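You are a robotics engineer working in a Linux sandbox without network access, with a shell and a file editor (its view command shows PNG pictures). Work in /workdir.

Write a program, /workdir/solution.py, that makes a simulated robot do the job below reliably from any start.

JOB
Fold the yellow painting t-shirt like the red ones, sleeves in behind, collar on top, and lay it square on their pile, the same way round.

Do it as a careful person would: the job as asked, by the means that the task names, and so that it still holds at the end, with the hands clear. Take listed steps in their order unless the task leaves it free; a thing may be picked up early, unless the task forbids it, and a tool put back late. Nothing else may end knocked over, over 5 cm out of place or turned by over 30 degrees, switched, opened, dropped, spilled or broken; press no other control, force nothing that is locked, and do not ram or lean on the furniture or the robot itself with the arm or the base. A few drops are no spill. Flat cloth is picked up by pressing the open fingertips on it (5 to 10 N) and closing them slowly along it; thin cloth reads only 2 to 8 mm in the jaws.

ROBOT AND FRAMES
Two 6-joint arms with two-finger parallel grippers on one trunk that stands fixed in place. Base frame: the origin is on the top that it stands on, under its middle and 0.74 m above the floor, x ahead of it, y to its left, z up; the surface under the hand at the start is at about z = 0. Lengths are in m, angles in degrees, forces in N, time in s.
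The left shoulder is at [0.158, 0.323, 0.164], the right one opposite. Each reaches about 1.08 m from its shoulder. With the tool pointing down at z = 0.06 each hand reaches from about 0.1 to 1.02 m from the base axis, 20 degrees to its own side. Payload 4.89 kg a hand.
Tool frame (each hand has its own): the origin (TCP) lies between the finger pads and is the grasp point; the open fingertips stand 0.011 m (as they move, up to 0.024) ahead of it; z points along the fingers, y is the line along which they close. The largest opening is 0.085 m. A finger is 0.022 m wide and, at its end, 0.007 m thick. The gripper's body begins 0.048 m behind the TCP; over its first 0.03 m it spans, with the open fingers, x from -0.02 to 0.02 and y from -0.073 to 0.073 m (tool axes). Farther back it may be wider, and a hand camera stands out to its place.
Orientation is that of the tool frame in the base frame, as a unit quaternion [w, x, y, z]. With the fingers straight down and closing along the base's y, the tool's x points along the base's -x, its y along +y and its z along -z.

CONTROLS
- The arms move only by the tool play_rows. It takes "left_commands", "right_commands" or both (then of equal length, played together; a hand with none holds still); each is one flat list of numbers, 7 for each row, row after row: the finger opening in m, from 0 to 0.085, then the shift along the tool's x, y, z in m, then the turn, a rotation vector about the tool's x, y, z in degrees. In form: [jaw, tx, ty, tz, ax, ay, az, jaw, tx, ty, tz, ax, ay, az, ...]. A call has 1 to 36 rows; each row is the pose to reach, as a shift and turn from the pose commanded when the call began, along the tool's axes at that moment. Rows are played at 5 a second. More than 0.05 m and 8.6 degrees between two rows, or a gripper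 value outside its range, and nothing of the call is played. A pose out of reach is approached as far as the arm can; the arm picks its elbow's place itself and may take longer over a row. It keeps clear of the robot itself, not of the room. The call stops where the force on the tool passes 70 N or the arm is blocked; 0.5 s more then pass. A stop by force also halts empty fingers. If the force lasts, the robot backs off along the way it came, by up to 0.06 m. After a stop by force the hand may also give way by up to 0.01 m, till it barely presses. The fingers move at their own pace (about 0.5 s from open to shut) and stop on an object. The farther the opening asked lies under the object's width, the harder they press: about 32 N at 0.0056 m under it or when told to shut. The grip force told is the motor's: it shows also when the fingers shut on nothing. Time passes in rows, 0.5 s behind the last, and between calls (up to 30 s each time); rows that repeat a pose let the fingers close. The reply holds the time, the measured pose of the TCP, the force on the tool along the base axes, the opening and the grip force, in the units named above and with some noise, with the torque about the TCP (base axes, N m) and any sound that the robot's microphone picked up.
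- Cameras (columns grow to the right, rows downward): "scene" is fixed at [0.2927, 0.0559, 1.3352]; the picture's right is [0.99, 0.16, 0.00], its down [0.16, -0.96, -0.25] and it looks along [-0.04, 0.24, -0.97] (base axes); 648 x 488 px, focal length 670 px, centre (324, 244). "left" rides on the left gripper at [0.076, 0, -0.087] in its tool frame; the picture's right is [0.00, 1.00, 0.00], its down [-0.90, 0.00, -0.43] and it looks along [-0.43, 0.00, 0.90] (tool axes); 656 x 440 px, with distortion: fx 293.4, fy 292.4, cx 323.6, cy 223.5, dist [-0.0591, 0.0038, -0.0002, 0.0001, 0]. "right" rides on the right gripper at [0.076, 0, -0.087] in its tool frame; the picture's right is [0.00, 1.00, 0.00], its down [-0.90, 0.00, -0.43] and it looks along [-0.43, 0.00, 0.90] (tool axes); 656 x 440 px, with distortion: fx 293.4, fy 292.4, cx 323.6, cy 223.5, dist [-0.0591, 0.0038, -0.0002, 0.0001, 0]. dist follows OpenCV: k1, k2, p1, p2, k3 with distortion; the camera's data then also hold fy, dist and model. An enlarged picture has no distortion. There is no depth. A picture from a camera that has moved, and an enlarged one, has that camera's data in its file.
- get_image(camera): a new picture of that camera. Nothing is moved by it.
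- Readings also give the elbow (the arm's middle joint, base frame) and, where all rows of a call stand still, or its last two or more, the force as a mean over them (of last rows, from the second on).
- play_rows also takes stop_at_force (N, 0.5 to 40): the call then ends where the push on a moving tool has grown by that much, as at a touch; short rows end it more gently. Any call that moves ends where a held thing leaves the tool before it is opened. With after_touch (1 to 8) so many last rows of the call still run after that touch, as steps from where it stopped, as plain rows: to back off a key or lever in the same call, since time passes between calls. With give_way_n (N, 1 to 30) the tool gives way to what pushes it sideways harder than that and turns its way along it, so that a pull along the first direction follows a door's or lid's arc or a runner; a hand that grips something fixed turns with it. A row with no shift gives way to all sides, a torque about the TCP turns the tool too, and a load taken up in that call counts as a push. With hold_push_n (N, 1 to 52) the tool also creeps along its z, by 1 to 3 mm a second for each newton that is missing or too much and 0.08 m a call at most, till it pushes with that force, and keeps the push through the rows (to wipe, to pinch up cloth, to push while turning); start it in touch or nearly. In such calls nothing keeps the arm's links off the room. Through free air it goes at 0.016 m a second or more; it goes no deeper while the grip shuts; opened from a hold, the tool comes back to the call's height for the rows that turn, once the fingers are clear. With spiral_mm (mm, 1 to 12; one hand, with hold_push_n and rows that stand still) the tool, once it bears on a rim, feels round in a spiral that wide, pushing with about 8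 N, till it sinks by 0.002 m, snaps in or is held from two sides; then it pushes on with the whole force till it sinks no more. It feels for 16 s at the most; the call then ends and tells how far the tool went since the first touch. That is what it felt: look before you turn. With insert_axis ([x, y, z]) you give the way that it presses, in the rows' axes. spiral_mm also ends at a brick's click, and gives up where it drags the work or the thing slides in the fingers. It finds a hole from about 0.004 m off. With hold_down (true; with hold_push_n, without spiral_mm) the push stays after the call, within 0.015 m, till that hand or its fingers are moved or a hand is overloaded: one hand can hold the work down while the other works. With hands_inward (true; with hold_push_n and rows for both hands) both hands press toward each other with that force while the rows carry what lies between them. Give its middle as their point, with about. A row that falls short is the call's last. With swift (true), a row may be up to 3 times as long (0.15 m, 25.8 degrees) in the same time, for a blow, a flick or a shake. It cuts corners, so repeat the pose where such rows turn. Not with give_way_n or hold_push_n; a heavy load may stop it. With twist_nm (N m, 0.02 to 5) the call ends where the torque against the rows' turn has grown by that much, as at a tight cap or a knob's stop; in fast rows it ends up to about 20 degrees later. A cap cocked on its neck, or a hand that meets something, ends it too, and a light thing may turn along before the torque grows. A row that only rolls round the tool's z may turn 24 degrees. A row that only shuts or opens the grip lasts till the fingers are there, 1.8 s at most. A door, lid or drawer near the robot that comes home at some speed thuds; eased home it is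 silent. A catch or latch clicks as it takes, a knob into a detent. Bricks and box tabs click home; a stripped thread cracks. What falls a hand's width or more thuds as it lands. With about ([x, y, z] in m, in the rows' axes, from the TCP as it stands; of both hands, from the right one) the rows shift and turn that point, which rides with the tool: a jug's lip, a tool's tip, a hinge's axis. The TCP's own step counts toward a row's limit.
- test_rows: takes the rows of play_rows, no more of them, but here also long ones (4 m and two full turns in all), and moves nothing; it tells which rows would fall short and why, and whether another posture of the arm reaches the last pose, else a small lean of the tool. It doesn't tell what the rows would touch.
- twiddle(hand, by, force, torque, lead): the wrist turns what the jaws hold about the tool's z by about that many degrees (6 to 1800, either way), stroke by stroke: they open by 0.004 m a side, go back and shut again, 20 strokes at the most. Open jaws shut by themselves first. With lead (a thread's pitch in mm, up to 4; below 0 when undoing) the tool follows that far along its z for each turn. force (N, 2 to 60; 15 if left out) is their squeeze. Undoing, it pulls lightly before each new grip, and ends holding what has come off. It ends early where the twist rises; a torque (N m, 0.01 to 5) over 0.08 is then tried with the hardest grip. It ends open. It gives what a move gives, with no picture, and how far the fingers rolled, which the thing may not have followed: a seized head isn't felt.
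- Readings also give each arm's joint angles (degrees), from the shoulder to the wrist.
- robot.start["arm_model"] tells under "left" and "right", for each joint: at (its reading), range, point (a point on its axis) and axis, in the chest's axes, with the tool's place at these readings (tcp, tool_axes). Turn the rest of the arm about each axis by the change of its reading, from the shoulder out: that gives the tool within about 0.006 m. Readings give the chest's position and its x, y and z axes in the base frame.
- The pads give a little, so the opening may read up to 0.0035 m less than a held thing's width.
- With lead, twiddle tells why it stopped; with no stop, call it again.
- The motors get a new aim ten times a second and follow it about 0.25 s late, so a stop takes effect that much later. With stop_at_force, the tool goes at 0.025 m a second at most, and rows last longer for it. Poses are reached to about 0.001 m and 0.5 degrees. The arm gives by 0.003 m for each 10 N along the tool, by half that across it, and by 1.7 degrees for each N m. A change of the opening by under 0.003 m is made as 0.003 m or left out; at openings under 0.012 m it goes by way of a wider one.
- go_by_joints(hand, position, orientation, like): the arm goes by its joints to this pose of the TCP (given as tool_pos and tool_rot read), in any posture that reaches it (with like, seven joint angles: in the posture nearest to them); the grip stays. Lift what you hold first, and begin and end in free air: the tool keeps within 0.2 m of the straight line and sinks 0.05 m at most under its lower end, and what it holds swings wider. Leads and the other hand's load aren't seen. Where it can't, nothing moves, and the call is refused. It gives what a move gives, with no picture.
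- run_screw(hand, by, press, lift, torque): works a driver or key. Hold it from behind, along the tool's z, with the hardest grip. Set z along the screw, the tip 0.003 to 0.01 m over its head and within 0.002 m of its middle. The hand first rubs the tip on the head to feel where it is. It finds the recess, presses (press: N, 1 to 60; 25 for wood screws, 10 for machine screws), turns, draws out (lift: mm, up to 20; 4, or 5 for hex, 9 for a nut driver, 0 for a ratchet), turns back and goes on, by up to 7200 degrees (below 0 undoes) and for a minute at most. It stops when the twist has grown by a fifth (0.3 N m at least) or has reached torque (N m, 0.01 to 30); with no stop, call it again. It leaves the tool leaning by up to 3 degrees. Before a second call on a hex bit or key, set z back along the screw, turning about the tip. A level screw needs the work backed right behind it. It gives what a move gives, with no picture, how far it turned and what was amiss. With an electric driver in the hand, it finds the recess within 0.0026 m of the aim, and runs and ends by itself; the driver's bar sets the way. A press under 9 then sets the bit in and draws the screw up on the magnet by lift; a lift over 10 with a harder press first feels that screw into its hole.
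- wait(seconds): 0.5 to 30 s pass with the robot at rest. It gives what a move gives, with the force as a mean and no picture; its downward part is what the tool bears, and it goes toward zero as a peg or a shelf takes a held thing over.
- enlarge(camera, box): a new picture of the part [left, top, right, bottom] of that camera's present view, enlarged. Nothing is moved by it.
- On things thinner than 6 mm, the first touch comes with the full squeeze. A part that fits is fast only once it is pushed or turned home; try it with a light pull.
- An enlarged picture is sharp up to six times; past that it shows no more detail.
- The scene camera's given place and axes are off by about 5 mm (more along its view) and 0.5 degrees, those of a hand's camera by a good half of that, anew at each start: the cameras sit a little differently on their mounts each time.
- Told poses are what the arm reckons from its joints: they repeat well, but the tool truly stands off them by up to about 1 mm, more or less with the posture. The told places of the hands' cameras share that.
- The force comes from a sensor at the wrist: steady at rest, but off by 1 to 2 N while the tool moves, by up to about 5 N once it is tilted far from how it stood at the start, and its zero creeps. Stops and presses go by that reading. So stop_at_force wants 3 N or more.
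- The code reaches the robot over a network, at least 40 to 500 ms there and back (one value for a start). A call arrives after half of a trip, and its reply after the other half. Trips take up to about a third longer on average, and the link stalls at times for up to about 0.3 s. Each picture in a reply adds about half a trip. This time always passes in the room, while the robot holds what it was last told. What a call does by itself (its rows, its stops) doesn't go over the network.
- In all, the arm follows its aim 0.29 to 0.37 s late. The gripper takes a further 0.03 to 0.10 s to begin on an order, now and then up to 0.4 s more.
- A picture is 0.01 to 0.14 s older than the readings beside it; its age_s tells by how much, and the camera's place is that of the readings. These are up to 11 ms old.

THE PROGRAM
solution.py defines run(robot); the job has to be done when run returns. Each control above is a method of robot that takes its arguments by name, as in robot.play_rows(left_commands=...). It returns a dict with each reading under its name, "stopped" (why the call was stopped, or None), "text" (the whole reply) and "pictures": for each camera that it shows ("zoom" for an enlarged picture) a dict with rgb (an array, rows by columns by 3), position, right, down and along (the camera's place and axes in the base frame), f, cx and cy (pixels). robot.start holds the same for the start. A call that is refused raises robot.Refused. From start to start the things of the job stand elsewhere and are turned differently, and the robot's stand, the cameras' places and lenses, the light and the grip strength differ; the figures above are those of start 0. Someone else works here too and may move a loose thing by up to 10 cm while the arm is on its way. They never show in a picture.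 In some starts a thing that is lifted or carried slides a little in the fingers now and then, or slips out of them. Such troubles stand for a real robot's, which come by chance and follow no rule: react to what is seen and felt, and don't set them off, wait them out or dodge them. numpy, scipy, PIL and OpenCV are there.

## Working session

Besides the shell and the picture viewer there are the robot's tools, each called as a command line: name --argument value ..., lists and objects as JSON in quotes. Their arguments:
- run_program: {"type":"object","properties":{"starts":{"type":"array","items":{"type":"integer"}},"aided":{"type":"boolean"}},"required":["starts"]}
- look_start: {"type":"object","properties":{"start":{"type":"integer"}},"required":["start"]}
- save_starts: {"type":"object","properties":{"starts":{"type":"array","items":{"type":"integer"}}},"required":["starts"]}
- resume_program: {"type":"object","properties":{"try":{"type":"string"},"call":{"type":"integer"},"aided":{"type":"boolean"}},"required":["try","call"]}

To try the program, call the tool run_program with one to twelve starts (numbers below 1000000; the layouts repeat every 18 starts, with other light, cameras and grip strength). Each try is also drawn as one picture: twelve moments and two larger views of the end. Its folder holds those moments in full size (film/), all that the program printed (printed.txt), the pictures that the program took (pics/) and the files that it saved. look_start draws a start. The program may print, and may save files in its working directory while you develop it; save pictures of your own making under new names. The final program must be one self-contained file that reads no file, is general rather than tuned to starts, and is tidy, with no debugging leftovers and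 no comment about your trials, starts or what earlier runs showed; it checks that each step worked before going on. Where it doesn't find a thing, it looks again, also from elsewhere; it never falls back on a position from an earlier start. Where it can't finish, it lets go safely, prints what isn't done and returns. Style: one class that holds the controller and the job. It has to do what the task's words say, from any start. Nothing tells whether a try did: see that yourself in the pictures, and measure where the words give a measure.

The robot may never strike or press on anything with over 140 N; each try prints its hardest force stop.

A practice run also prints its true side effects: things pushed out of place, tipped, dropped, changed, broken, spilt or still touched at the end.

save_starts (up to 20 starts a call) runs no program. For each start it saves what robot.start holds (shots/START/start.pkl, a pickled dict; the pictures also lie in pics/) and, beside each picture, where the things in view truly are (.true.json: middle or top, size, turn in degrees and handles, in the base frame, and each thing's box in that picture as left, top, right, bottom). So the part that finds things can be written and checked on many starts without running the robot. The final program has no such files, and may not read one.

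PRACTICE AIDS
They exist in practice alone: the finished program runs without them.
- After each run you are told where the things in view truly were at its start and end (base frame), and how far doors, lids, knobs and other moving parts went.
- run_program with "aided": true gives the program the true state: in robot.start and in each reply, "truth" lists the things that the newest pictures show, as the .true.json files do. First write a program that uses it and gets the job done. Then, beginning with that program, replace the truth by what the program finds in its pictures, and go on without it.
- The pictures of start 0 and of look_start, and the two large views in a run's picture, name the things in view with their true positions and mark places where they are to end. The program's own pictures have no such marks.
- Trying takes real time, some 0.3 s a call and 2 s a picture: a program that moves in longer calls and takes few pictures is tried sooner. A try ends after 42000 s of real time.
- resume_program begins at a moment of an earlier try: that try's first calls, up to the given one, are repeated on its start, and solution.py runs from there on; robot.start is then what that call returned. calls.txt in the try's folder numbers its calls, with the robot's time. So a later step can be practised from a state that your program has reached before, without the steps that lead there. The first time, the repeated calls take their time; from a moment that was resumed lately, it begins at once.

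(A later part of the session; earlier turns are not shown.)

```bash
cd /workdir/w; cat see.py cloth.py
```

```text
    # Seeing

    def picture(self, camera):
        return self.robot.get_image(camera=camera)["pictures"][camera]

    def views(self, hand, spot, radius):
        """Steps that put the hand's camera over the spot, with nothing of the arms in its way."""
        height = radius / 0.42
        cone = np.array([[[*(spot + share * radius * heading(angle)), (1 - share) * height, 0.01]
                          for share in (0.4, 0.6, 0.8) for angle in range(0, 360, 30)]])
        for yaw in SIDE[hand] * np.array([0, -40, 40, -80]):
            looking = pose((0, 0), 0, yaw, 11.5 * heading(yaw), OPEN)
            tcp, turns = tool_frames(looking[None])
            looking[:3] = [*spot, height] - tcp[0] - turns[0] @ CAMERA
            for route in self.alone(hand, [looking]):
                rows = self.keep_off_wall(np.array([[route[0][LEFT], route[0][RIGHT]]]), 0)
                if abs(rows[0, hand, 4] - looking[4]) < 6 and self.room(rows, cone) >= 0:
                    yield route

    def look(self, spot, radius):
        """A picture that shows the table within the radius of the spot, from as straight above
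        as a hand can get."""
        near = RIGHT if spot[1] < -0.2 else LEFT
        for out, hand in itertools.product((0, 0.05, 0.1, 0.15), (near, 1 - near)):
            if self.reach(self.views(hand, spot + out * X, radius + out / 3)):
                return self.picture(NAME[hand])
        raise RuntimeError("the arms find no way to look at the table")

    def find(self, colour, spot, radius, height):
        """A top view and the outline in it of the thing of that colour, which is looked for at
        the spot and then all over the table."""
        for spot, size in ((spot, radius), *((WORK_SPOT + y * Y, 0.26) for y in (0, 0.45, -0.45))):
            for _ in range(3):
                view = top_view(self.look(spot, size), height)
                outline = outline_of(colour(view))
                if outline is None:
                    break
                centre = (outline.min(axis=0) + outline.max(axis=0)) / 2
                if np.linalg.norm(centre - spot) < 0.06 and size == radius:
                    return view, outline
                spot, size = centre, radius
        raise RuntimeError(f"nothing {colour.__name__} is to be seen on the table")

    def find_shirt(self, radius=0.245, height=0.006):
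        view, outline = self.find(yellow, self.shirt, radius, height)
        self.shirt = (outline.min(axis=0) + outline.max(axis=0)) / 2
        return view, outline

    def shirt_frame(self, shape, outline):
        """The frame in which the shape lies on the shirt, or None if the shirt is not so shaped."""
        hem = extreme(outline, -self.facing * X)[0]
        frame, gaps = fit(shape, outline, np.array([hem, middle(outline)[1], bearing(self.facing * X)]))
        return frame if gaps.mean() < 0.011 and gaps.max() < 0.035 else None

    def find_pile(self, spot):
        """Measure the frame of the top red shirt: its middle, and the way from collar to fold."""
        ring = np.array([(-0.092, 0) + radius * heading(angle) for radius in np.arange(0.03, 0.065, 0.003)
                         for angle in range(-60, 61, 5)])
        for radius in (0.17, 0.22):
            view, outline = self.find(red, spot, radius, 0.034)
            creases = np.abs(cv2.Laplacian(cv2.GaussianBlur(np.log(view[..., 0]), (0, 0), 1), cv2.CV_32F))
            spot, _, angle = cv2.minAreaRect(outline.astype(np.float32))
            fits = [fit(PILE_SHAPE, outline, np.array([*spot, angle + turn])) for turn in range(0, 360, 90)]
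            scores = [sample(creases, to_table(frame, ring)).mean() / (gaps.mean() + 0.002) for frame, gaps in fits]
            frame, gaps = fits[np.argmax(scores)]
            if gaps.mean() < 0.006:
                self.pile = frame
                return
            spot = middle(outline)
        raise RuntimeError("the red shirts do not show as a neat pile")

    def still_there(self, hand, place, outline):
        """Whether the hand's camera shows the cloth about the place as the outline has it."""
        spots = place + np.array([radius * heading(angle) for radius in (0.01, 0.02, 0.03, 0.04)
                                  for angle in range(0, 360, 15)])
        seen = yellow(top_view(self.picture(NAME[hand]), 0.008))
        return (sample(seen, spots) != sample(inside(outline), spots)).mean() < 0.3

    # Handling cloth

    def pinch(self, grips, drifts):
        """Press the open fingertips on the cloth and shut them along it while they drift."""
        before = {hand: self.read(hand, "wrist_force")[2] for hand in grips}
        opening = max(grip[6] for grip in grips.values())
        self.play([{hand: at_height(grip, 0.04) for hand, grip in grips.items()}])
        self.touch_down([{hand: at_height(self.at[hand], touching_height(self.at[hand], opening) - 0.0015)
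                          for hand in grips}])
        least = 3.5 if self.misses else -np.inf      # fingers astride a narrow tip bear on nothing
        for _ in range(3):
            push = {hand: self.read(hand, "wrist_force")[2] - before[hand] for hand in grips}
            amiss = {hand: force - 7.5 for hand, force in push.items() if not least < force < 14}
            if not amiss:
                break
            self.play([{hand: shifted(self.at[hand], rise=0.0004 * excess) for hand, excess in amiss.items()}])

        def shutting(hand, share, jaw):
            sinking = touching_height(self.at[hand], opening) - touching_height(self.at[hand], jaw)
            return shifted(self.at[hand], share * drifts[hand], 0.003 * share - sinking, jaw=jaw)

        jaws = [*np.arange(opening - 0.007, 0.0115, -0.007), 0, 0]
        self.play([{hand: shutting(hand, count / len(jaws), jaw) for hand in grips}
                   for count, jaw in enumerate(jaws, 1)])
        return all(self.has_cloth(hand) for hand in grips)

    def meets_evenly(self, grips):
        """Whether the leaning that the wall asks for leaves both fingers of each hand low."""
        step = np.array([grips.get(hand, self.at[hand]) for hand in HANDS])
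        extra = self.keep_off_wall(step[None], 0)[0] - step
        return all(abs(extra[hand, 4:6] @ heading(grip[3] + 90)) < 8 or grip[2] > 0 for hand, grip in grips.items())

    def take(self, routes, outline, drifts, purpose):
        """Pinch the cloth at the first step of the first route that can be followed, and return
        the rest of that route. Where the cloth is not there or not caught, return None."""
        def from_above(route):
            hover = {hand: at_height(p, max(p[2], HOVER_HEIGHT)) for hand, p in route[0].items()}
            return [hover, *route]

        route = self.reach(from_above(route) for route in routes if self.meets_evenly(route[0]))
        if not route:
            raise RuntimeError(f"the arms find no way to {purpose}")
        grips = {hand: p for hand, p in route[1].items() if p[2] < HOVER_HEIGHT}
        hand = min(grips)
        if self.still_there(hand, grips[hand][:2], outline):
            if self.pinch(grips, drifts):
                self.holding, self.misses = set(grips), 0
                return route[2:]
            self.let_go()
        self.misses += 1
        if self.misses % 3 == 0:
            raise RuntimeError(f"the fingers did not catch the cloth to {purpose}")
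        return None

    @staticmethod
    def stroke(ends, onward, jaw=0.03):
        """A route that lets go at these poses and strokes the edge flat in the given direction."""
        moves = ((0.002, 0), (0.004, 0), (0.006, 0.001), (0.025, 0.005), (0.045, 0.01), (0.05, 0.05))
        return [{hand: shifted(end, by * onward, rise, jaw=jaw) for hand, end in ends.items()}
                for by, rise in moves]

    def release(self, route):
        self.holding = set()
        self.play(route)

    def let_go(self):
        """Open the shut hands where they are and draw them up."""
        shut = {hand: self.at[hand] for hand in HANDS if self.at[hand, 6] == 0}
        self.release(self.stroke(shut, 0 * X, 0.045))

    # Opening the shirt out

    def trailing(self, hand, yaw, turn):
        """Poses that hang the shirt from the hand and drag it down across the table."""
        yaw = nearest_turn(bearing(self.facing * X) + turn, yaw)
        return [pose(WORK_SPOT + self.facing * y * Y, height, yaw)
                for y, height in (*[(0.17, 0.57)] * 5, (0.17, 0.4), (-0.23, 0.03), (-0.27, 0.011))]

    @staticmethod
    def tip_grips(hand, outline, tip):
        """The poses in which the hand can pinch across the tip, each with its turn from the cloth."""
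        inward = unit(around(outline, tip, 0.045).mean(axis=0) - tip)
        return [(pose(tip + 0.025 * inward, 0, easy_yaw(hand, bearing(inward) + turn), lean * inward, 0.04), turn)
                for lean in (0, 20, 35) for turn in (0, 180)]

    def trail(self, outline, tips):
        """Hang the shirt from the first of the tips that a hand can take, and lay it out long."""
        def routes():
            for tip in tips:
                near = LEFT if tip[1] > 0 else RIGHT
                for hand in (near, 1 - near):
                    for grip, turn in self.tip_grips(hand, outline, tip):
                        lifted = shifted(grip, 0.2 * (WORK_SPOT - tip), 0.2, jaw=0)
                        yield from self.alone(hand, [grip, lifted, *self.trailing(hand, grip[3], turn)])

        route = self.take(routes(), outline, [0 * X] * 2, "lift the shirt")
        if route:
            self.lay_out(route)

    def lay_out(self, route):
        self.play(route)
        self.let_go()
        self.lies, self.shirt = "trailed", WORK_SPOT - 0.07 * self.facing * Y

    def stretch(self, limit):
        """Draw the hands apart till the cloth between them is taut, and return their distance."""
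        def pull():
            return self.read(RIGHT, "wrist_force")[1] - self.read(LEFT, "wrist_force")[1]

        slack, span = pull(), self.at[LEFT, 1] - self.at[RIGHT, 1]
        while span < limit - 0.002:
            step = min(limit / 24, limit - span)
            self.play([{hand: shifted(self.at[hand], SIDE[hand] * step / 2 * Y) for hand in HANDS}])
            span += step
            if pull() > slack + 2.5:
                return span - limit / 32
        return span

    def hang_and_lay(self, outline, choices, inward, limit, up, down, onward):
        """Take the shirt with both hands, stretch it at the end of the way up and lay it along
        the way down, both given as (x, height). Return the distance between the hands, or None."""
        def level(way, span, yaws):
            return [{hand: pose((x, SIDE[hand] * span / 2), height, yaws[hand]) for hand in HANDS}
                    for x, height in way]

        def laying(span, yaws):
            route = level(down, span, yaws)
            return [*route, *self.stroke(route[-1], onward, 0.04)]

        def routes():
            for choice in choices:
                grips = {hand: grip for hand, (grip, _) in enumerate(choice)}
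                yaws = [nearest_turn(turn - 90 * side, grip[3]) for side, (grip, turn) in zip(SIDE, choice)]
                span = min(np.linalg.norm((grips[LEFT] - grips[RIGHT])[:2]), limit, 0.37)
                lifted = {hand: shifted(grip, rise=0.09, jaw=0) for hand, grip in grips.items()}
                yield [grips, lifted, *level([*up, up[-1]], span, yaws), *laying(limit, yaws)]

        route = self.take(routes(), outline, [0.009 * inward] * 2, "spread the shirt")
        if not route:
            return None
        self.play(route[:len(up) + 2])
        span = self.stretch(limit)
        route = laying(span, self.at[:, 3])
        self.play(route[:len(down)])
        self.release(route[len(down):])
        return span

    def spread(self, outline, direction):
        """Spread the shirt between its tip in that direction and the one farthest from it."""
        first = extreme(outline, direction)
        second = outline[np.argmax(np.linalg.norm(outline - first, axis=1))]
        tips = sorted((first, second), key=lambda tip: -tip[1])
        choices = sorted(itertools.product(*(self.tip_grips(hand, outline, tips[hand]) for hand in HANDS)),
                         key=lambda choice: sum(np.hypot(*grip[4:6]) + turn / 20 for grip, turn in choice))
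        span = self.hang_and_lay(outline, choices, 0 * X, 0.46, ((0.43, 0.28), (0.51, 0.4)),
                                 ((0.53, 0.276), (0.435, 0.176), (0.315, 0.066), (0.255, 0.016), (0.215, 0.011)),
                                 -0.4 * X)
        if span:
            self.shirt = WORK_SPOT
            self.lies = "bunched" if span < 0.37 else {"trailed": "spread"}.get(self.lies, "spread twice")

    def lay_by_hem(self, outline, corners):
        """Hang the shirt from the corners of its hem and lay it flat, collar first."""
        across = unit(corners[LEFT] - corners[RIGHT])
        inward = heading(bearing(across) + 90)
        grips = [(pose(corners[hand] + 0.013 * inward - 0.016 * SIDE[hand] * across, 0,
                       easy_yaw(hand, bearing(-SIDE[hand] * across)), jaw=0.04), 0) for hand in HANDS]
        end, onward = (max(0.15, self.edge - 0.405), -X) if self.facing > 0 else (self.edge - 0.1, 0.4 * X)
        way = [(end + self.facing * x, height) for x, height in (
            (0.315, 0.33), (0.425, 0.476), (0.475, 0.476), (0.425, 0.406), (0.275, 0.246), (0.135, 0.096),
            (0.055, 0.021), (0, 0.011))]
        if self.hang_and_lay(outline, [grips], inward, 0.284, way[:3], way[3:], onward):
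            self.lies, self.shirt = "by the hem", np.array([end + 0.185 * self.facing, 0])

    def open_out(self):
        """Make the next move toward a shirt that lies flat and face down. True once it does."""
        view, outline = self.find_shirt(0.17 if self.lies == "heaped" else 0.245)
        tips, hem = tips_of(outline), far_hem(outline)
        if self.lies in ("by the hem", "askew"):
            face_up = painted(view, outline)
            if self.lies != "askew" and not face_up and self.shirt_frame(FLAT_SHAPE, outline) is not None:
                return True
            sleeve = extreme(outline, self.facing * np.array([0.5, 1 if face_up else -1]))
            self.trail(outline, [sleeve, *tips])
        elif self.lies == "trailed":
            self.spread(outline, self.facing * Y)
        elif self.lies == "spread" and (hem is None or lopsidedness(outline, hem) > 0.015):
            self.spread(outline, X)
        elif self.lies != "heaped" and hem is not None:
            self.lay_by_hem(outline, hem)
        elif self.lies == "heaped":
            self.trail(outline, np.roll(tips, -(self.misses // 3), axis=0))
        else:
            self.trail(outline, [extreme(outline, X), *tips])
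        return False

    # Folding

    def fold(self, outline, choices, drifts, onward, purpose):
        """Turn an edge over. Each choice maps the hands to their grip, end pose and rise."""
        def routes():
            for choice in choices:
                arcs = together({hand: swing(shifted(grip, drifts[hand], 0.003), end, rise)
                                 for hand, (grip, end, rise) in choice.items()})
                yield [{hand: grip for hand, (grip, _, _) in choice.items()}, *arcs, *self.stroke(arcs[-1], onward)]

        route = self.take(routes(), outline, drifts, purpose)
        if route:
            self.play(route[:6])
            self.release(route[6:])
        return bool(route)

    def fold_side(self, side):
        """Fold one side, with its sleeve, onto the back: first side 1, then side -1."""
        outline = self.find_shirt()[1]
        frame = self.shirt_frame(FLAT_SHAPE[side * FLAT_SHAPE[:, 1] > -0.07], outline)
        if frame is None:
            raise RuntimeError("the shirt does not lie flat")
        frame = centre_line(outline, frame, 0.032 if side < 0 else 0)
        ahead, inward = axes(frame) * [[self.facing], [-side]]
        local = to_frame(frame, outline) * [1, side]
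        edge = local[np.abs(local[:, 0] - 0.055) < 0.006, 1].max()
        upper = local[local[:, 0] > 0.26]
        level, cuff = upper[upper[:, 1] > upper[:, 1].max() - 0.012].mean(axis=0)
        moves = [(0.055, edge, 0.194 - edge, 0.015, 0.024, 0),
                 (level, cuff, 0.185 - cuff, 0.015 if side > 0 else 0.028, 0.55 * (cuff - 0.115), 20)]
        near = LEFT if inward[1] < 0 else RIGHT

        def choice(splay, *turns):
            result = {}
            for hand, turn, move in zip((near, 1 - near), turns, moves[::self.facing]):
                along, start, end, height, rise, lean = move
                yaw, apart = easy_yaw(hand, bearing(ahead) + turn), splay * (hand != near) * ahead
                result[hand] = (pose(to_table(frame, (along, side * (start - 0.005))), 0, yaw, apart, 0.04),
                                pose(to_table(frame, (along, side * end)), height, yaw, apart + lean * inward), rise)
            return result

        choices = itertools.starmap(choice, itertools.product((0, 12, 24), (180, 0), (180, 0)))
        done = self.fold(outline, choices, [0.009 * inward] * 2, 0.8 * inward, "fold a side in")
        self.shirt = self.shirt + 0.05 * done * inward
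        return done

    def fold_up(self):
        """Take the hem by its two creases and fold it up onto the back. The hands turn half round
        on the way, so that the hem does not curl."""
        outline = self.find_shirt()[1]
        frame = self.shirt_frame(STRIP_SHAPE, outline)
        if frame is None:
            raise RuntimeError("the sides are not folded in straight")
        along, across = to_frame(frame, outline).T
        onward, level, crease = axes(frame)[0], along.min() + 0.025, along.max() - LENGTH + 0.008
        outwards = self.facing * np.outer(SIDE, axes(frame)[1])

        def move(hand, splay, pitch):
            side, outward = SIDE[hand] * self.facing, outwards[hand]
            edge = (side * across)[np.abs(along - level) < 0.006].max()
            yaw, turn = easy_yaw(hand, bearing(-outward)), 90 * side
            grip = to_table(frame, (level, side * (edge - 0.004)))
            end = to_table(frame, (2 * crease - level - 0.008, side * (edge - 0.016)))
            return (pose(grip, 0, yaw - turn, splay * outward + pitch * onward, 0.04),
                    pose(end, 0.0325, yaw + turn, splay * outward + 10 * onward), 0.115)

        choices = ({hand: move(hand, *style) for hand in HANDS} for style in itertools.product((10, 18), (0, 15, 30)))
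        done = self.fold(outline, choices, -0.014 * outwards, 0.2 * onward, "fold the hem up")
        self.shirt = self.shirt + 0.1 * done * onward
        return done
```

```bash
cd /workdir/w; cat pile.py shim.py x4.py x5.py; cat lg.sh g5.py h3.py
```

```text
    # The pile

    @staticmethod
    def track(start, goal, count):
        """The frames along the arc that carries the start frame into the goal frame."""
        turn = nearest_turn(goal[2] - start[2], 0)
        shares = np.linspace(0, 1, count)
        spin = 1j * np.radians(turn + 1e-3)
        path = complex(*(goal - start)[:2]) * np.expm1(spin * shares) / np.expm1(spin)
        return start + np.c_[path.real, path.imag, turn * shares]

    def clearance(self, pile):
        """How far a pile in that frame keeps off the arms' bases, the shirt and the table's end."""
        x, y = to_table(pile, [*itertools.product(*np.linspace(-0.5, 0.5, 5) * [[LENGTH], [WIDTH]])]).T
        bases = min(np.hypot(x - arm["base"][0], y - arm["base"][1]).min() for arm in self.arms)
        return min(bases - 0.11, np.abs(y).min() - 0.17, self.edge - (0.012 if self.facing > 0 else 0.05) - x.max())

    def pushes(self, start, goal):
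        """Routes on which open fingers, low against one face of the pile, steer it to the goal."""
        frames = self.track(start, goal, 9)
        step = to_frame(start, self.track(start, goal, 200)[1, :2])
        face = 90 * round(bearing(step) / 90)
        skew = np.radians(bearing(step) - face)
        bend = np.radians(frames[-1, 2] - frames[0, 2]) / (199 * np.linalg.norm(step) + 1e-6)
        if abs(skew) > 0.42 or abs(bend) > 2.5:
            return
        clear = [self.clearance(frame) + 0.003 for frame in frames]
        if min(clear) < min(0, clear[0] - 0.003, clear[-1] - 0.003):
            return
        depth = (WIDTH if face % 180 else LENGTH) / 2
        contact = -depth * np.tan(skew) - 0.0064 * bend / np.cos(skew)
        contact -= np.clip(contact, -0.025, 0.025)

        def pushing(hand, turn, frame, back, height):
            ahead = frame[2] + face
            place = frame[:2] - (depth + back) * heading(ahead) + contact * heading(ahead + 90)
            yaw = easy_yaw(hand, start[2] + face + turn) + frame[2] - start[2]
            return pose(place, height, yaw, -22 * heading(ahead), OPEN)

        near = LEFT if start[1] + goal[1] > 0 else RIGHT
        for hand, turn in itertools.product((near, 1 - near), (180, 0)):
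            route = [pushing(hand, turn, start, 0.036, 0.088), pushing(hand, turn, start, 0.031, 0),
                     *(pushing(hand, turn, frame, 0.001, -0.004) for frame in frames),
                     pushing(hand, turn, frames[-1], 0.031, 0), pushing(hand, turn, frames[-1], 0.041, 0.088)]
            yield from self.alone(hand, route)

    def can_slide(self, start, goal):
        return any(map(self.within_reach, self.pushes(start, goal)))

    def places_for(self, pile):
        """Frames to which the pile might be slid, none farther aside than it, the nearest first."""
        frames = [np.array([x, pile[1] - np.sign(pile[1]) * inward, pile[2] + turn]) for x in np.arange(0.32, 0.54, 0.03)
                  for inward in np.arange(0, 0.37, 0.04) for turn in range(-36, 37, 12)]
        return sorted((frame for frame in frames if self.clearance(frame) > 0),
                      key=lambda frame: np.linalg.norm((frame - pile) * [1, 1, 0.004]))

    def first_leg(self, start, goal):
        """Where to slide the pile first to get it to the goal in two pushes at most, or None."""
        if self.can_slide(start, goal):
            return goal
        return next((halt for halt in self.places_for(goal) if np.linalg.norm((halt - start)[:2]) > 0.04
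                     and self.can_slide(halt, goal) and self.can_slide(start, halt)), None)

    def slide(self, goal):
        route = self.reach(self.pushes(self.pile, goal))
        if not route:
            raise RuntimeError("the arms find no way to slide the pile")
        self.play(route[1:2])
        self.play(route[2:-2], 0.02)
        self.play(route[-2:])
        self.pile = goal

    def layings(self, pile, span, margin):
        """Routes on which two hands, the span apart, hang the folded shirt over the collar end of
        the pile and lay it along it, with at least the margin of room. A style of leaning is the
        pitch of both hands, and how far the nearer and the farther one lean apart."""
        onward, across = axes(pile) * [[1], [self.facing]]
        near = LEFT if pile[1] > 0 else RIGHT

        def step(along, height, style):
            pitch, splays = style[0], {near: style[1], 1 - near: style[2]}
            return {hand: pose(pile[:2] + (along - LENGTH / 2) * onward + SIDE[hand] * span / 2 * across,
                               PILE_HEIGHT + height, easy_yaw(hand, bearing(-SIDE[hand] * across)),
                               pitch * onward + splays[hand] * SIDE[hand] * across) for hand in HANDS}

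        def fits(along, height, style):
            cloth = np.array([[[*to_table(pile, (share * along - LENGTH / 2, aside)),
                                PILE_HEIGHT + 0.015 + share * height, 0.03]
                               for share in np.linspace(0, 1, 6) for aside in np.linspace(-0.08, 0.08, 5)]])
            return self.room(np.array([list(step(along, height, style).values())]), cloth) >= margin

        def styles(pitches, *places):
            every = (np.array([pitch, *splays]) for splays in ((5, 5), (-5, 20), (-18, 38)) for pitch in pitches)
            return list(itertools.islice((s for s in every if all(fits(*place, s) for place in places)), 3))

        lasts = styles((10, 0, 25, -10, 45), (0.203, 0.016), (0.253, 0.066))
        firsts = lasts and styles((20, 35, 0, 50, -20, -35), (0, 0.235), (0.005, 0.19))
        for first, last in itertools.product(firsts, lasts):
            route = [step(along, height, first + share * (last - first)) for along, height, share in (
                (0, 0.235, 0), (0.005, 0.19, 0), (0.1, 0.1, 0.45), (0.185, 0.035, 0.9), (0.203, 0.016, 1))]
            beside = {hand: shifted(p, 0.05 * X - 0.12 * SIDE[near] * Y, 0.015) for hand, p in route[0].items()}
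            route = [beside, *route, *self.stroke(route[-1], onward)]
            if self.within_reach(route):
                yield route

    def fetch_pile(self):
        """Slide the pile to where both hands can work over it. True once it stands there."""
        self.find_pile(self.pile[:2])
        if any(self.layings(self.pile, 0.14, 0.005)):
            return True
        home = self.pile if self.home is None else self.home
        goals = [goal for goal in self.places_for(self.pile)
                 if self.can_slide(self.pile, goal) and any(self.layings(goal, 0.14, 0.012))]
        goal = next(itertools.chain((goal for goal in goals if self.can_slide(goal, home)),
                                    (goal for goal in goals if self.first_leg(goal, home) is not None)), None)
        if goal is None:
            raise RuntimeError("the pile stands where two hands cannot lay the shirt on it")
        self.home = home
        self.slide(goal)
        return False

    def return_pile(self):
        """Slide the pile back toward where it stood. True once it is there."""
        if self.home is None:
            return True
        if self.stacked:
            self.pile = self.top_shirt()[2]
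        else:
            self.find_pile(self.pile[:2])
        if np.linalg.norm((self.pile - self.home)[:2]) < 0.025 and abs(nearest_turn(self.pile[2] - self.home[2], 0)) < 12:
            return True
        goal = self.first_leg(self.pile, self.home)
        if goal is None:
            raise RuntimeError("the arms find no way to slide the pile back")
        self.slide(goal)
        return False

    def pile_moved(self):
        """Whether a hand's camera shows red well outside the place where the pile was last seen."""
        outlines = [outline_of(red(top_view(self.picture(name), 0.025)), 0.002) for name in NAME]
        return any(overhang(outline, self.pile).max() > 0.02 for outline in outlines if outline is not None)

    def edge_grips(self, frame, outline, splay):
        """Grips near both ends of the edge from which the frame points into the cloth."""
        along, across = to_frame(frame, outline).T
        grips = {}
        for hand in HANDS:
            side = SIDE[hand] * self.facing
            place = (side * across)[np.abs(along - 0.03) < 0.012].max() - 0.022
            edge = along[np.abs(side * across - place) < 0.006].min()
            outward = side * axes(frame)[1]
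            grips[hand] = pose(to_table(frame, (edge + 0.0085, side * place)), 0,
                               easy_yaw(hand, bearing(-outward)), splay * outward, 0.047)
        return grips

    def stack(self):
        """Lift the folded shirt by its fold and lay it, turned over, on the pile."""
        if not self.fetch_pile():
            return False
        outline = self.find_shirt(0.17, 0.012)[1]
        frame, gaps = fit(PILE_SHAPE, outline, np.array([*middle(outline), bearing(-self.facing * X)]))
        excess = overhang(outline, frame).sum(axis=0) + [0.008, 0.003]
        if gaps.mean() > 0.014 or np.abs(excess).max() > 0.024 or sticking_out(outline) > 0.015:
            raise RuntimeError("the shirt is not folded neatly")
        frame = np.array([*to_table(frame, (LENGTH / 2, 0)), frame[2] + 180])
        inward = axes(frame)[0]

        def routes():
            for splay in (0, 8, 16):
                grips = self.edge_grips(frame, outline, splay)
                lift = [{hand: shifted(grip, by * inward, rise, lean * inward, 0) for hand, grip in grips.items()}
                        for by, rise, lean in ((0.03, 0.07, 0), (0.1, 0.16, 0), (0.14, 0.29, 20))]
                for laying in self.layings(self.pile, np.linalg.norm((grips[LEFT] - grips[RIGHT])[:2]), 0):
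                    yield [grips, *lift, *laying]

        route = self.take(routes(), outline, [0.009 * inward] * 2, "carry the shirt to the pile")
        if not route:
            return False
        self.play([*route[:5], *[route[4]] * 3])
        if self.pile_moved():
            back = {hand: shifted(lifted, -0.02 * inward, -0.05) for hand, lifted in route[0].items()}
            self.play([*route[3::-1], back])
            self.release(self.stroke(back, -inward))
            return False
        self.play(route[5:9], 0.025)
        self.release(route[9:])
        return True

    def top_shirt(self):
        """The view, the outline and the frame of the yellow shirt on the pile."""
        self.shirt = self.pile[:2]
        view, outline = self.find_shirt(0.17, PILE_HEIGHT + 0.012)
        return view, outline, fit(PILE_SHAPE, outline, np.array([*middle(outline), self.pile[2]]))[0]

    def check_stack(self):
        """Make sure that the shirt lies face up and square on the pile."""
        view, outline, _ = self.top_shirt()
        sides, with_pile = (overhang(o, self.pile) for o in (outline, outline_of(yellow(view) | red(view))))
        if np.abs([*sides, sides.sum(axis=0), *with_pile]).max() > 0.024 or not painted(view, outline):
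            raise RuntimeError("the shirt does not lie square on the pile")
        self.stacked = True
        return True

    # The job

    def survey(self):
        """Find the pile and the shirt. The collars on the pile point to the wall."""
        scene = self.picture("scene")
        pile, shirt = (outline_of(colour(top_view(scene, 0.03)), 0.003) for colour in (red, yellow))
        self.shirt = WORK_SPOT if shirt is None else middle(shirt)
        self.find_pile(WORK_SPOT if pile is None else middle(pile))
        self.facing = 1 if heading(self.pile[2])[0] > 0 else -1
        return True

    def put_down(self):
        """After a mishap, lay what a hand still holds out on the table, and open both hands."""
        held = [hand for hand in self.holding if self.has_cloth(hand)]
        self.lies = "askew" if self.lies in ("by the hem", "askew") else "heaped"
        self.holding = set(held[:1])
        for hand in self.holding:
            self.play([{1 - hand: shifted(self.at[1 - hand], jaw=0.045)}] * 3)
            routes = (route for turn in (0, 180) for route in self.alone(hand, self.trailing(hand, self.at[hand, 3], turn)))
            route = self.reach(routes)
            if route:
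                return self.lay_out(route)
        return self.let_go()

    def clear_hands(self):
        return self.reach([{LEFT: left, RIGHT: right}] for left, right in zip(*map(self.parking_places, HANDS)))

    def carry_out(self, steps, moves):
        """Repeat each step till it reports success; after a mishap begin again with the first.
        True if all steps were done within so many moves."""
        done, mishap = 0, False
        for move in range(moves + 2):
            try:
                if mishap:
                    self.put_down()
                mishap = False
                if done == len(steps) or move >= moves:
                    break
                done += bool(steps[done]())
            except RuntimeError as trouble:
                print(f"Starting over: {trouble}.")
                done, mishap = 0, True
        return done == len(steps)

    def do_job(self):
        if self.carry_out([self.survey], 3):
            self.carry_out([self.open_out, lambda: self.fold_side(1), lambda: self.fold_side(-1), self.fold_up,
                            self.stack, self.check_stack], MOVES)
        if not self.stacked:
            print("Not done: the yellow shirt does not lie folded on the pile.")
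        if not self.carry_out([self.return_pile], 5):
            print("Not done: the pile is not back in its place.")
        self.carry_out([self.clear_hands], 2)


# ---------------------------------------------------------------- development only
import pickle, time, traceback
np.set_printoptions(suppress=True, precision=3, linewidth=200)
class Spy:
    def __init__(s, robot):
        s.r = robot; s.Refused = robot.Refused; s.start = dict(robot.start); s.t0 = time.time(); s.t = s.start['t']; s.truth = s.start.get('truth'); s.n = 0; s.seen = {}
        if 'arm_model' not in s.start: s.start['arm_model'] = pickle.load(open('/workdir/shots/0/start.pkl', 'rb'))['arm_model']
    def log(s, *a): print('[%5.1f|%4.0f|%3d]' % (s.t, time.time() - s.t0, s.n), *a, flush=True, file=open('log.txt', 'a'))
    def once(s, key, text):
        if s.seen.get(key) != text: s.log('   ', key, text)
        s.seen[key] = text
    def show(s):
        for t in s.truth or []:
            if 'paint' in t['name']: s.once('own', f"{t['own_corners']} neck {t['neck']} open {t['lies_open']} top {t['top_z']}"); s.once('corners', t.get('corners'))
            if 'red t' in t['name']: s.once('red%d' % (t['centre'][2] > 0.02), f"{t['centre']} {t['yaw'] - 90}")
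    def __getattr__(s, name):
        def call(**k):
            r = getattr(s.r, name)(**k); s.n += 1; s.t = r.get('t', s.t); s.truth = r.get('truth', s.truth)
            if name == 'play_rows':
                n = len(next(iter(k.values()))) // 7
                s.log('rows', n, *[f"{h[0]}{np.round(r[h+'_tool_pos'],3)} F{r[h+'_wrist_force']} w{r[h+'_width']}" for h in NAME if h + '_commands' in k], (r['stopped'] or '')[:150], ' '.join(l[:150] for l in r['text'].split('\n') if 'short' in l or 'sound' in l))
            elif name == 'test_rows':
                if 'short' in r['text']: s.log('test', r['text'][:130].replace('\n', ' '))
            else:
                s.log(name, k.get('camera', ''))
                if name == 'get_image': s.show()
            return r
        return call
def spied(robot):
    spy = Spy(robot); s = ShirtFolder(spy)
    def wrap(name, result=True):
        f = getattr(s, name)
        def g(*a, **k):
            if not result: spy.log('>>', name, s.lies)
            if name == 'check_stack': spy.log('   pile', s.pile)
            try: r = f(*a, **k)
            except RuntimeError as e: spy.log('!!', name, e); raise
            if result: spy.log('<<', name, r if name != 'find_pile' else s.pile)
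            return r
        setattr(s, name, g)
    for n in 'open_out trail spread lay_by_hem fold_side fold_up fetch_pile slide stack check_stack return_pile put_down'.split(): wrap(n, False)
    for n in 'pile_moved still_there pinch stretch shirt_frame find_pile'.split(): wrap(n)
    return spy, s
def run(robot):
    spy,s=spied(robot); s.do_job()
class Stop(Exception): pass
def run(robot):
    spy,s=spied(robot)
    def stop(): raise Stop
    s.put_down=stop
    try: s.do_job()
    except Stop: print('stopped at first mishap')
#!/bin/bash
# lg.sh run start : one line per action
grep -E ">>|!!|<< (stretch|pinch F|still_there F|shirt_frame None)|test|stopped|sound" /workdir/runs/$1_start$2/log.txt | grep -v open_out | sed -E 's/\[ *([0-9]+)\.[0-9]\| *([0-9]+)\| *([0-9]+)\] /\3:/; s/>> //; s/(stretch 0\....)[0-9]*/\1/; s/ (heaped|trailed|spread twice|spread|by the hem|bunched)$//; s/<< //' | cut -c1-${3:-150} | tr '\n' ';'; echo; tail -1 /workdir/runs/$1_start$2/log.txt | cut -c1-18
# packet on the table and on the pile
from h1 import *
def box(v,fr):
    a,b=np.meshgrid(np.arange(0.16,-0.16,-0.0008),np.arange(0.16,-0.16,-0.0008),indexing='ij'); P=(to_table(fr,np.dstack([a,b]))-VIEW_ORIGIN)/CELL
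    im=np.clip(cv2.remap(v,P[...,1].astype(np.float32),P[...,0].astype(np.float32),cv2.INTER_CUBIC),0,255).astype(np.uint8)[:,:,::-1].copy()
    cv2.rectangle(im,(200-118,200-143),(200+118,200+143),(255,255,255),1); return im
rows=[]
for a in sys.argv[1:]:
    run='/workdir/runs/%s_start%s'%tuple(a.split(':')); st=int(a.split(':')[1]); f=-1 if st%18 in(3,7,11) else 1
    K=looks(run); L=open(run+'/log.txt').read().split('\n'); gi=[i for i,l in enumerate(L) if 'get_image' in l]; ims=[]
    acts=[next((l for l in L[i::-1] if '>>' in l),'>> x').split('>> ')[1].split()[0] for i in gi]
    sti=[k for k in range(len(gi)) if acts[k]=='fetch_pile' and 'still_there' in K[k][2] and 'still_there' in L[gi[k]+1]+L[gi[k]+2]]; pk=[sti[-1]-1] if sti else [len(gi)-1] if acts[-1]=='fetch_pile' else []
    fp=[k for k,i in enumerate(gi) if acts[k]=='fetch_pile' and 'find_pile' in K[k][2]]
    ck=[k for k,i in enumerate(gi) if acts[k]=='check_stack']
    if pk:
        v=top_view(load(K[pk[-1]][0]),0.012); o=outline_of(yellow(v)); fr,g=fit(PILE_SHAPE,o,np.array([*middle(o),bearing(-f*X)]))
        print(a,'table',overhang(o,fr).round(3).tolist(),'gaps %.4f out %.3f'%(g.mean(),sticking_out(o))); ims.append(box(v,fr))
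    if ck:
        pile=np.array(list(map(float,re.findall(r' pile \[(.*)\]','\n'.join(L))[-1].split())))
        ims.append(box(top_view(load(K[fp[-1]][0]),0.034),pile))
        v=top_view(load(K[ck[-1]][0]),PILE_HEIGHT+0.012); o=outline_of(yellow(v)); ims.append(box(v,pile))
        print(a,'pile',pile,overhang(o,pile).round(3).tolist(),'with red',overhang(outline_of(yellow(v)|red(v)),pile).round(3).tolist(),painted(v,o),'out %.3f'%sticking_out(o))
    if ims: cv2.putText(ims[0],a,(2,14),0,0.5,(255,0,255),1); rows+=ims+[0*ims[0]]*(3-len(ims))
C=6 if len(rows)>9 else 3
while len(rows)%C: rows.append(0*rows[0])
im=np.vstack([np.hstack(rows[i:i+C]) for i in range(0,len(rows),C)]); s=min(1,1900/im.shape[1]); cv2.imwrite('/tmp/m.png',cv2.resize(im,None,fx=s,fy=s,interpolation=cv2.INTER_AREA))
# side folds: before/after with grips; usage h3.py run:start ...
from h1 import *
def frame_of(o,f,shape):
    return fit(shape,o,np.array([extreme(o,-f*X)[0],middle(o)[1],bearing(f*X)]))[0]
def crop(v,fr,pts=()):
    a,b=np.meshgrid(np.arange(0.45,-0.03,-0.00125),np.arange(0.26,-0.26,-0.00125),indexing='ij'); P=(to_table(fr,np.dstack([a,b]))-VIEW_ORIGIN)/CELL
    im=np.clip(cv2.remap(v,P[...,1].astype(np.float32),P[...,0].astype(np.float32),cv2.INTER_CUBIC),0,255).astype(np.uint8)[:,:,::-1].copy()
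    px=lambda p:(int((0.26-p[1])/0.00125),int((0.45-p[0])/0.00125))
    for y in(-0.0945,0.0945): cv2.line(im,px((0.45,y)),px((-0.03,y)),(255,255,255),1)
    for p,c in pts: cv2.circle(im,px(to_frame(fr,np.array(p))),3,c,-1)
    return im
if __name__=='__main__':
  rows=[]
  for a in sys.argv[1:]:
    run='/workdir/runs/%s_start%s'%tuple(a.split(':')); f=-1 if int(a.split(':')[1])%18 in(3,7,11) else 1
    K=looks(run); L=open(run+'/log.txt').read().split('\n'); gi=[i for i,l in enumerate(L) if 'get_image' in l]; seq=[]
    for k,i in enumerate(gi):
        act=next((l for l in L[i::-1] if '>>' in l),''); act=act.split('>> ')[-1].split(' ')[0]
        if act in('fold_side','fold_up','fetch_pile','stack') and 'still_there' not in K[k][2] and 'find_pile' not in K[k][2] and 'pile_moved' not in ''.join(L[i:i+6]):
            pts=[]; nxt=L[i:gi[k+2] if k+2<len(gi) else None]; j=next((n for n,l in enumerate(nxt) if 'pinch True' in l),None)
            if j is not None and act.startswith('fold'):
                for l,c in((nxt[j-1],(0,0,255)),(nxt[j+1],(255,0,0))): pts+=[(list(map(float,m.split()))[:2],c) for m in re.findall(r'[lr]\[([-0-9. ]+)\]',l)]
            seq.append((act,K[k][0],pts))
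    ims=[]; fr=None
    for act,p,pts in seq[:4]:
        v=top_view(load(p),0.008); o=outline_of(yellow(v))
        if fr is None: fr=frame_of(o,f,FLAT_SHAPE)
        l=to_frame(fr,o); w=lambda x:[round(float(g(l[abs(l[:,0]-x)<0.01,1])),3) for g in(np.max,np.min)] if (abs(l[:,0]-x)<0.01).any() else None
        print(a,act,'x',l[:,0].min().round(3),l[:,0].max().round(3),'hem',w(0.03),'mid',w(0.2),'.3',w(0.3),'.36',w(0.36),[to_frame(fr,np.array(q)).round(3).tolist() for q,c in pts])
        ims.append(crop(v,fr,pts)); cv2.putText(ims[-1],a,(2,14),0,0.5,(255,0,255),1)
    if ims: rows.append(np.hstack(ims+[0*ims[0]]*(4-len(ims))))
  im=np.vstack(rows); cv2.imwrite('/tmp/m.png',im if len(rows)<4 else cv2.resize(im,None,fx=0.7,fy=0.7,interpolation=cv2.INTER_AREA))
```

```bash
cd /workdir/w; ls /workdir/runs | tail -20; python3 g5.py 029:126 029:127 029:131 029:135 | cut -c1-250
```

```text
023_start71
024_start1
025_start108
025_start109
025_start110
025_start112
025_start114
025_start116
026_start1
027_start1
028_start0
028_start1
028_start3
029_start126
029_start127
029_start129
029_start131
029_start134
029_start135
030_start3
029:126 table [[-0.01, 0.005], [0.002, 0.001]] gaps 0.0038 out 0.005
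029:126 pile [  0.319   0.404 358.385] [[0.007, 0.008], [0.007, 0.025]] with red [[0.007, 0.008], [0.007, 0.025]] True out 0.037
029:127 table [[-0.009, -0.003], [0.001, 0.002]] gaps 0.0033 out 0.006
029:127 pile [  0.324   0.496 330.412] [[0.005, 0.007], [0.002, 0.012]] with red [[0.005, 0.007], [0.002, 0.012]] True out 0.032
029:131 table [[-0.004, 0.017], [0.001, 0.007]] gaps 0.0061 out 0.005
029:135 table [[-0.007, 0.02], [0.001, 0.002]] gaps 0.0065 out 0.016
```

View /tmp/m.png

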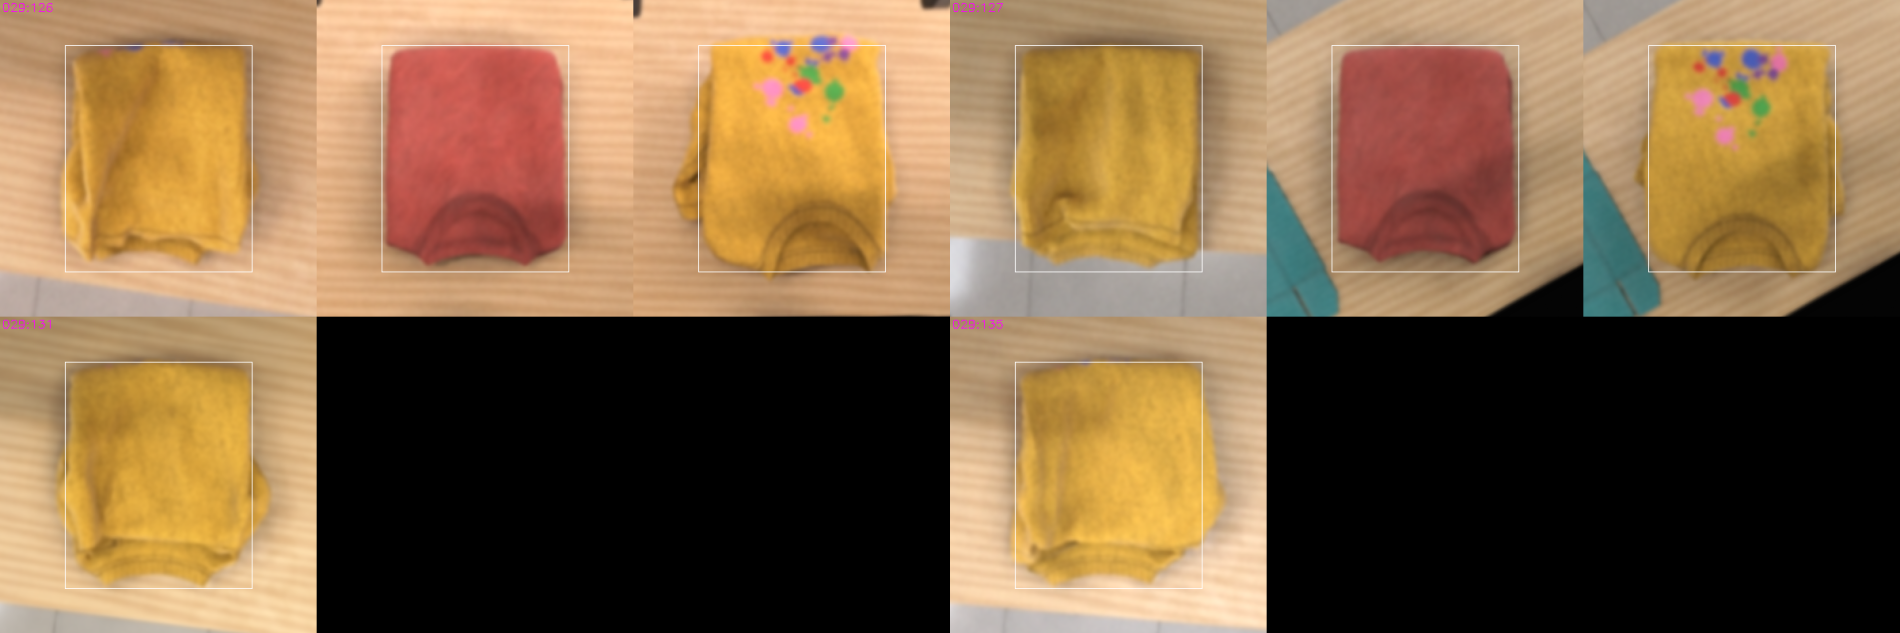

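```bash
cd /workdir/w; cat sq.py h1.py g6.py g4.py; python3 sq.py 8 029:126 029:129 029:134 | cut -c1-200 | tail -40
```

```text
# sq.py cols run:start[:from[:to]] ... : the looks of a run, labelled by next action
from h1 import *
ims=[]; cols=int(sys.argv[1]); R=125
for a in sys.argv[2:]:
    a=a.split(':'); K=[k for k in looks('/workdir/runs/%s_start%s'%(a[0],a[1])) if 'still_there' not in k[2] and 'find_pile' not in k[2] and 'scene' not in k[0] and k[2]]
    K=K[int(a[2]) if len(a)>2 else 0:int(a[3]) if len(a)>3 else None]
    for p,own,nxt in K:
        v=top_view(load(p),0.006); o=outline_of(yellow(v)); im=np.clip(v,0,255).astype(np.uint8)[:,:,::-1].copy(); px=lambda p:tuple(int(round(a)) for a in ((p-VIEW_ORIGIN)/CELL)[::-1])
        if o is None: continue
        for q,c in zip(own[:,:2],[(255,0,0),(255,0,0),(0,0,255),(0,0,255)]): cv2.circle(im,px(q),2,c,-1)
        im=cv2.getRectSubPix(im,(2*R,2*R),px((o.min(0)+o.max(0))/2))[::-1,::-1].copy(); cv2.putText(im,'%s %s %s'%(a[1],p[-8:-5].strip('_') if 'left' in p else p[-9:-6],nxt[3:19]),(2,12),0,0.42,(255,0,255),1); ims.append(im)
    while len(ims)%cols: ims.append(0*ims[0])
im=np.vstack([np.hstack(ims[i:i+cols]) for i in range(0,len(ims),cols)]); s=min(1,1900/im.shape[1]); cv2.imwrite('/tmp/m.png',cv2.resize(im,None,fx=s,fy=s,interpolation=cv2.INTER_AREA))
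import sys,runpy,re,glob,ast; from util import *
G=runpy.run_path('/workdir/solution.py'); globals().update({k:v for k,v in G.items() if k[0]!='_'})
def looks(run):
    """(picture path, own corners, next action) for each picture"""
    L=open(run+'/log.txt').read().split('\n'); P=sorted(p[:-4] for p in glob.glob(run+'/pics/*.png') if '/000_' not in p); k=0; out=[]; own=None
    for i,l in enumerate(L):
        if 'get_image' in l:
            m=re.search(r'own (\[\[.*\]\]) neck',L[i+1]); own=np.array(ast.literal_eval(m[1])) if m else own
            nxt=next((x for x in L[i+1:i+6] if '>>' in x or '<<' in x),'')
            out.append((P[k],own,nxt.split('] ',1)[-1])); k+=1
    return out
if __name__=='__main__':
  ims=[]
  for run in sorted(glob.glob('/workdir/runs/022_*')):
    for p,own,nxt in looks(run):
        if 'lay_by_hem' not in nxt: continue
        v=top_view(load(p),0.006); o=outline_of(yellow(v)); T=own[:2,:2][np.argsort(-own[:2,1])]
        print(p[14:].replace('/pics',''),*[(1000*(np.array([extreme(o,(1,k*s)) for s in SIDE])-T)*[[1,1],[1,-1]]).round().astype(int).tolist() for k in (0.6,1.2,2)],round(np.linalg.norm(T[0]-T[1]),3))
        im=np.clip(v,0,255).astype(np.uint8)[:,:,::-1].copy(); c=T.mean(0); im=cv2.resize(im,None,fx=2,fy=2,interpolation=cv2.INTER_CUBIC); px=lambda p:tuple(int(round(a)) for a in (2*(p-VIEW_ORIGIN)/CELL+0.5)[::-1])
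        for t in T: cv2.circle(im,px(t),2,(255,0,0),-1)
        for s in SIDE: cv2.circle(im,px(extreme(o,(1,1.2*s))),2,(0,0,255),-1)
        ims.append(cv2.getRectSubPix(im,(380,130),px(c-[0.02,0]))[::-1,::-1])
  while len(ims)%4: ims.append(0*ims[0])
  cv2.imwrite('/tmp/m.png',np.vstack([np.hstack(ims[i:i+4]) for i in range(0,len(ims),4)]))
from h1 import *
for run in sorted(sum((glob.glob('/workdir/runs/%s_*'%r) for r in sys.argv[1:]),[])):
    for p,own,nxt in looks(run):
        if not re.search(r'>> (spread spread|trail spread|trail bunched|lay_by_hem)',nxt): continue
        v=top_view(load(p),0.006); o=outline_of(yellow(v))
        far = o[o[:, 0] > o[:, 0].max() - 0.14]
        c = np.array([extreme(far, (1, 0.6 * side)) + extreme(far, (1, 1.2 * side)) for side in SIDE]) / 2
        ac=c[0]-c[1]; fr=np.array([*c.mean(axis=0), bearing(ac) + 90]); half=np.linalg.norm(ac)/2
        g=cKDTree(o).query(to_table(fr,mirrored(((0, 0), (0, half), 8), ((0.015, half), (0.1, half), 5))))[0]
        print(p[14:].replace('/pics','').replace('start',''),nxt[3:22].ljust(19),'area %.3f half %.3f gap %.4f lop %.3f ang %d depth %.2f paint %d'%(area(o),half,g.mean(),lopsidedness(o,c),bearing(ac)-90,np.ptp(o[:,0]),painted(v,o)))
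# planned side folds on real pictures
from h1 import *
from h3 import crop,frame_of
from mock import Mock
ims=[]
for a in sys.argv[1:]:
    run='/workdir/runs/%s_start%s'%tuple(a.split(':')); st=int(a.split(':')[1]); f=-1 if st%18 in(3,7,11) else 1
    K=looks(run); L=open(run+'/log.txt').read().split('\n'); gi=[i for i,l in enumerate(L) if 'get_image' in l]
    P=[K[k][0] for k,i in enumerate(gi) if '>> fold_side' in next((l for l in L[i::-1] if '>>' in l),'') and 'shirt_frame' in K[k][2]][:2]
    s=ShirtFolder(Mock(st%18,[])); s.facing=f
    for p,side in zip(P,(1,-1)):
        v=top_view(load(p),0.006); o=outline_of(yellow(v)); s.find_shirt=lambda *a:(v,o); got=[]
        s.fold=lambda o,ch,inw,pur:got.append(next(iter(ch))); s.fold_side(side)
        if side==1: fr=centre_line(o,frame_of(o,f,FLAT_SHAPE),0)
        pts=[(q[:2],c) for g,e,_ in got[0].values() for q,c in((g,(0,0,255)),(e,(255,0,0)),((g+e)/2,(0,255,0)))]
        print(a,side,[to_frame(fr,q).round(3).tolist() for q,c in pts])
        ims.append(crop(v,fr,pts)); cv2.putText(ims[-1],a,(2,14),0,0.5,(255,0,255),1)
while len(ims)%4: ims.append(0*ims[0])
cv2.imwrite('/tmp/m.png',np.vstack([np.hstack(ims[i:i+4]) for i in range(0,len(ims),4)]))
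```

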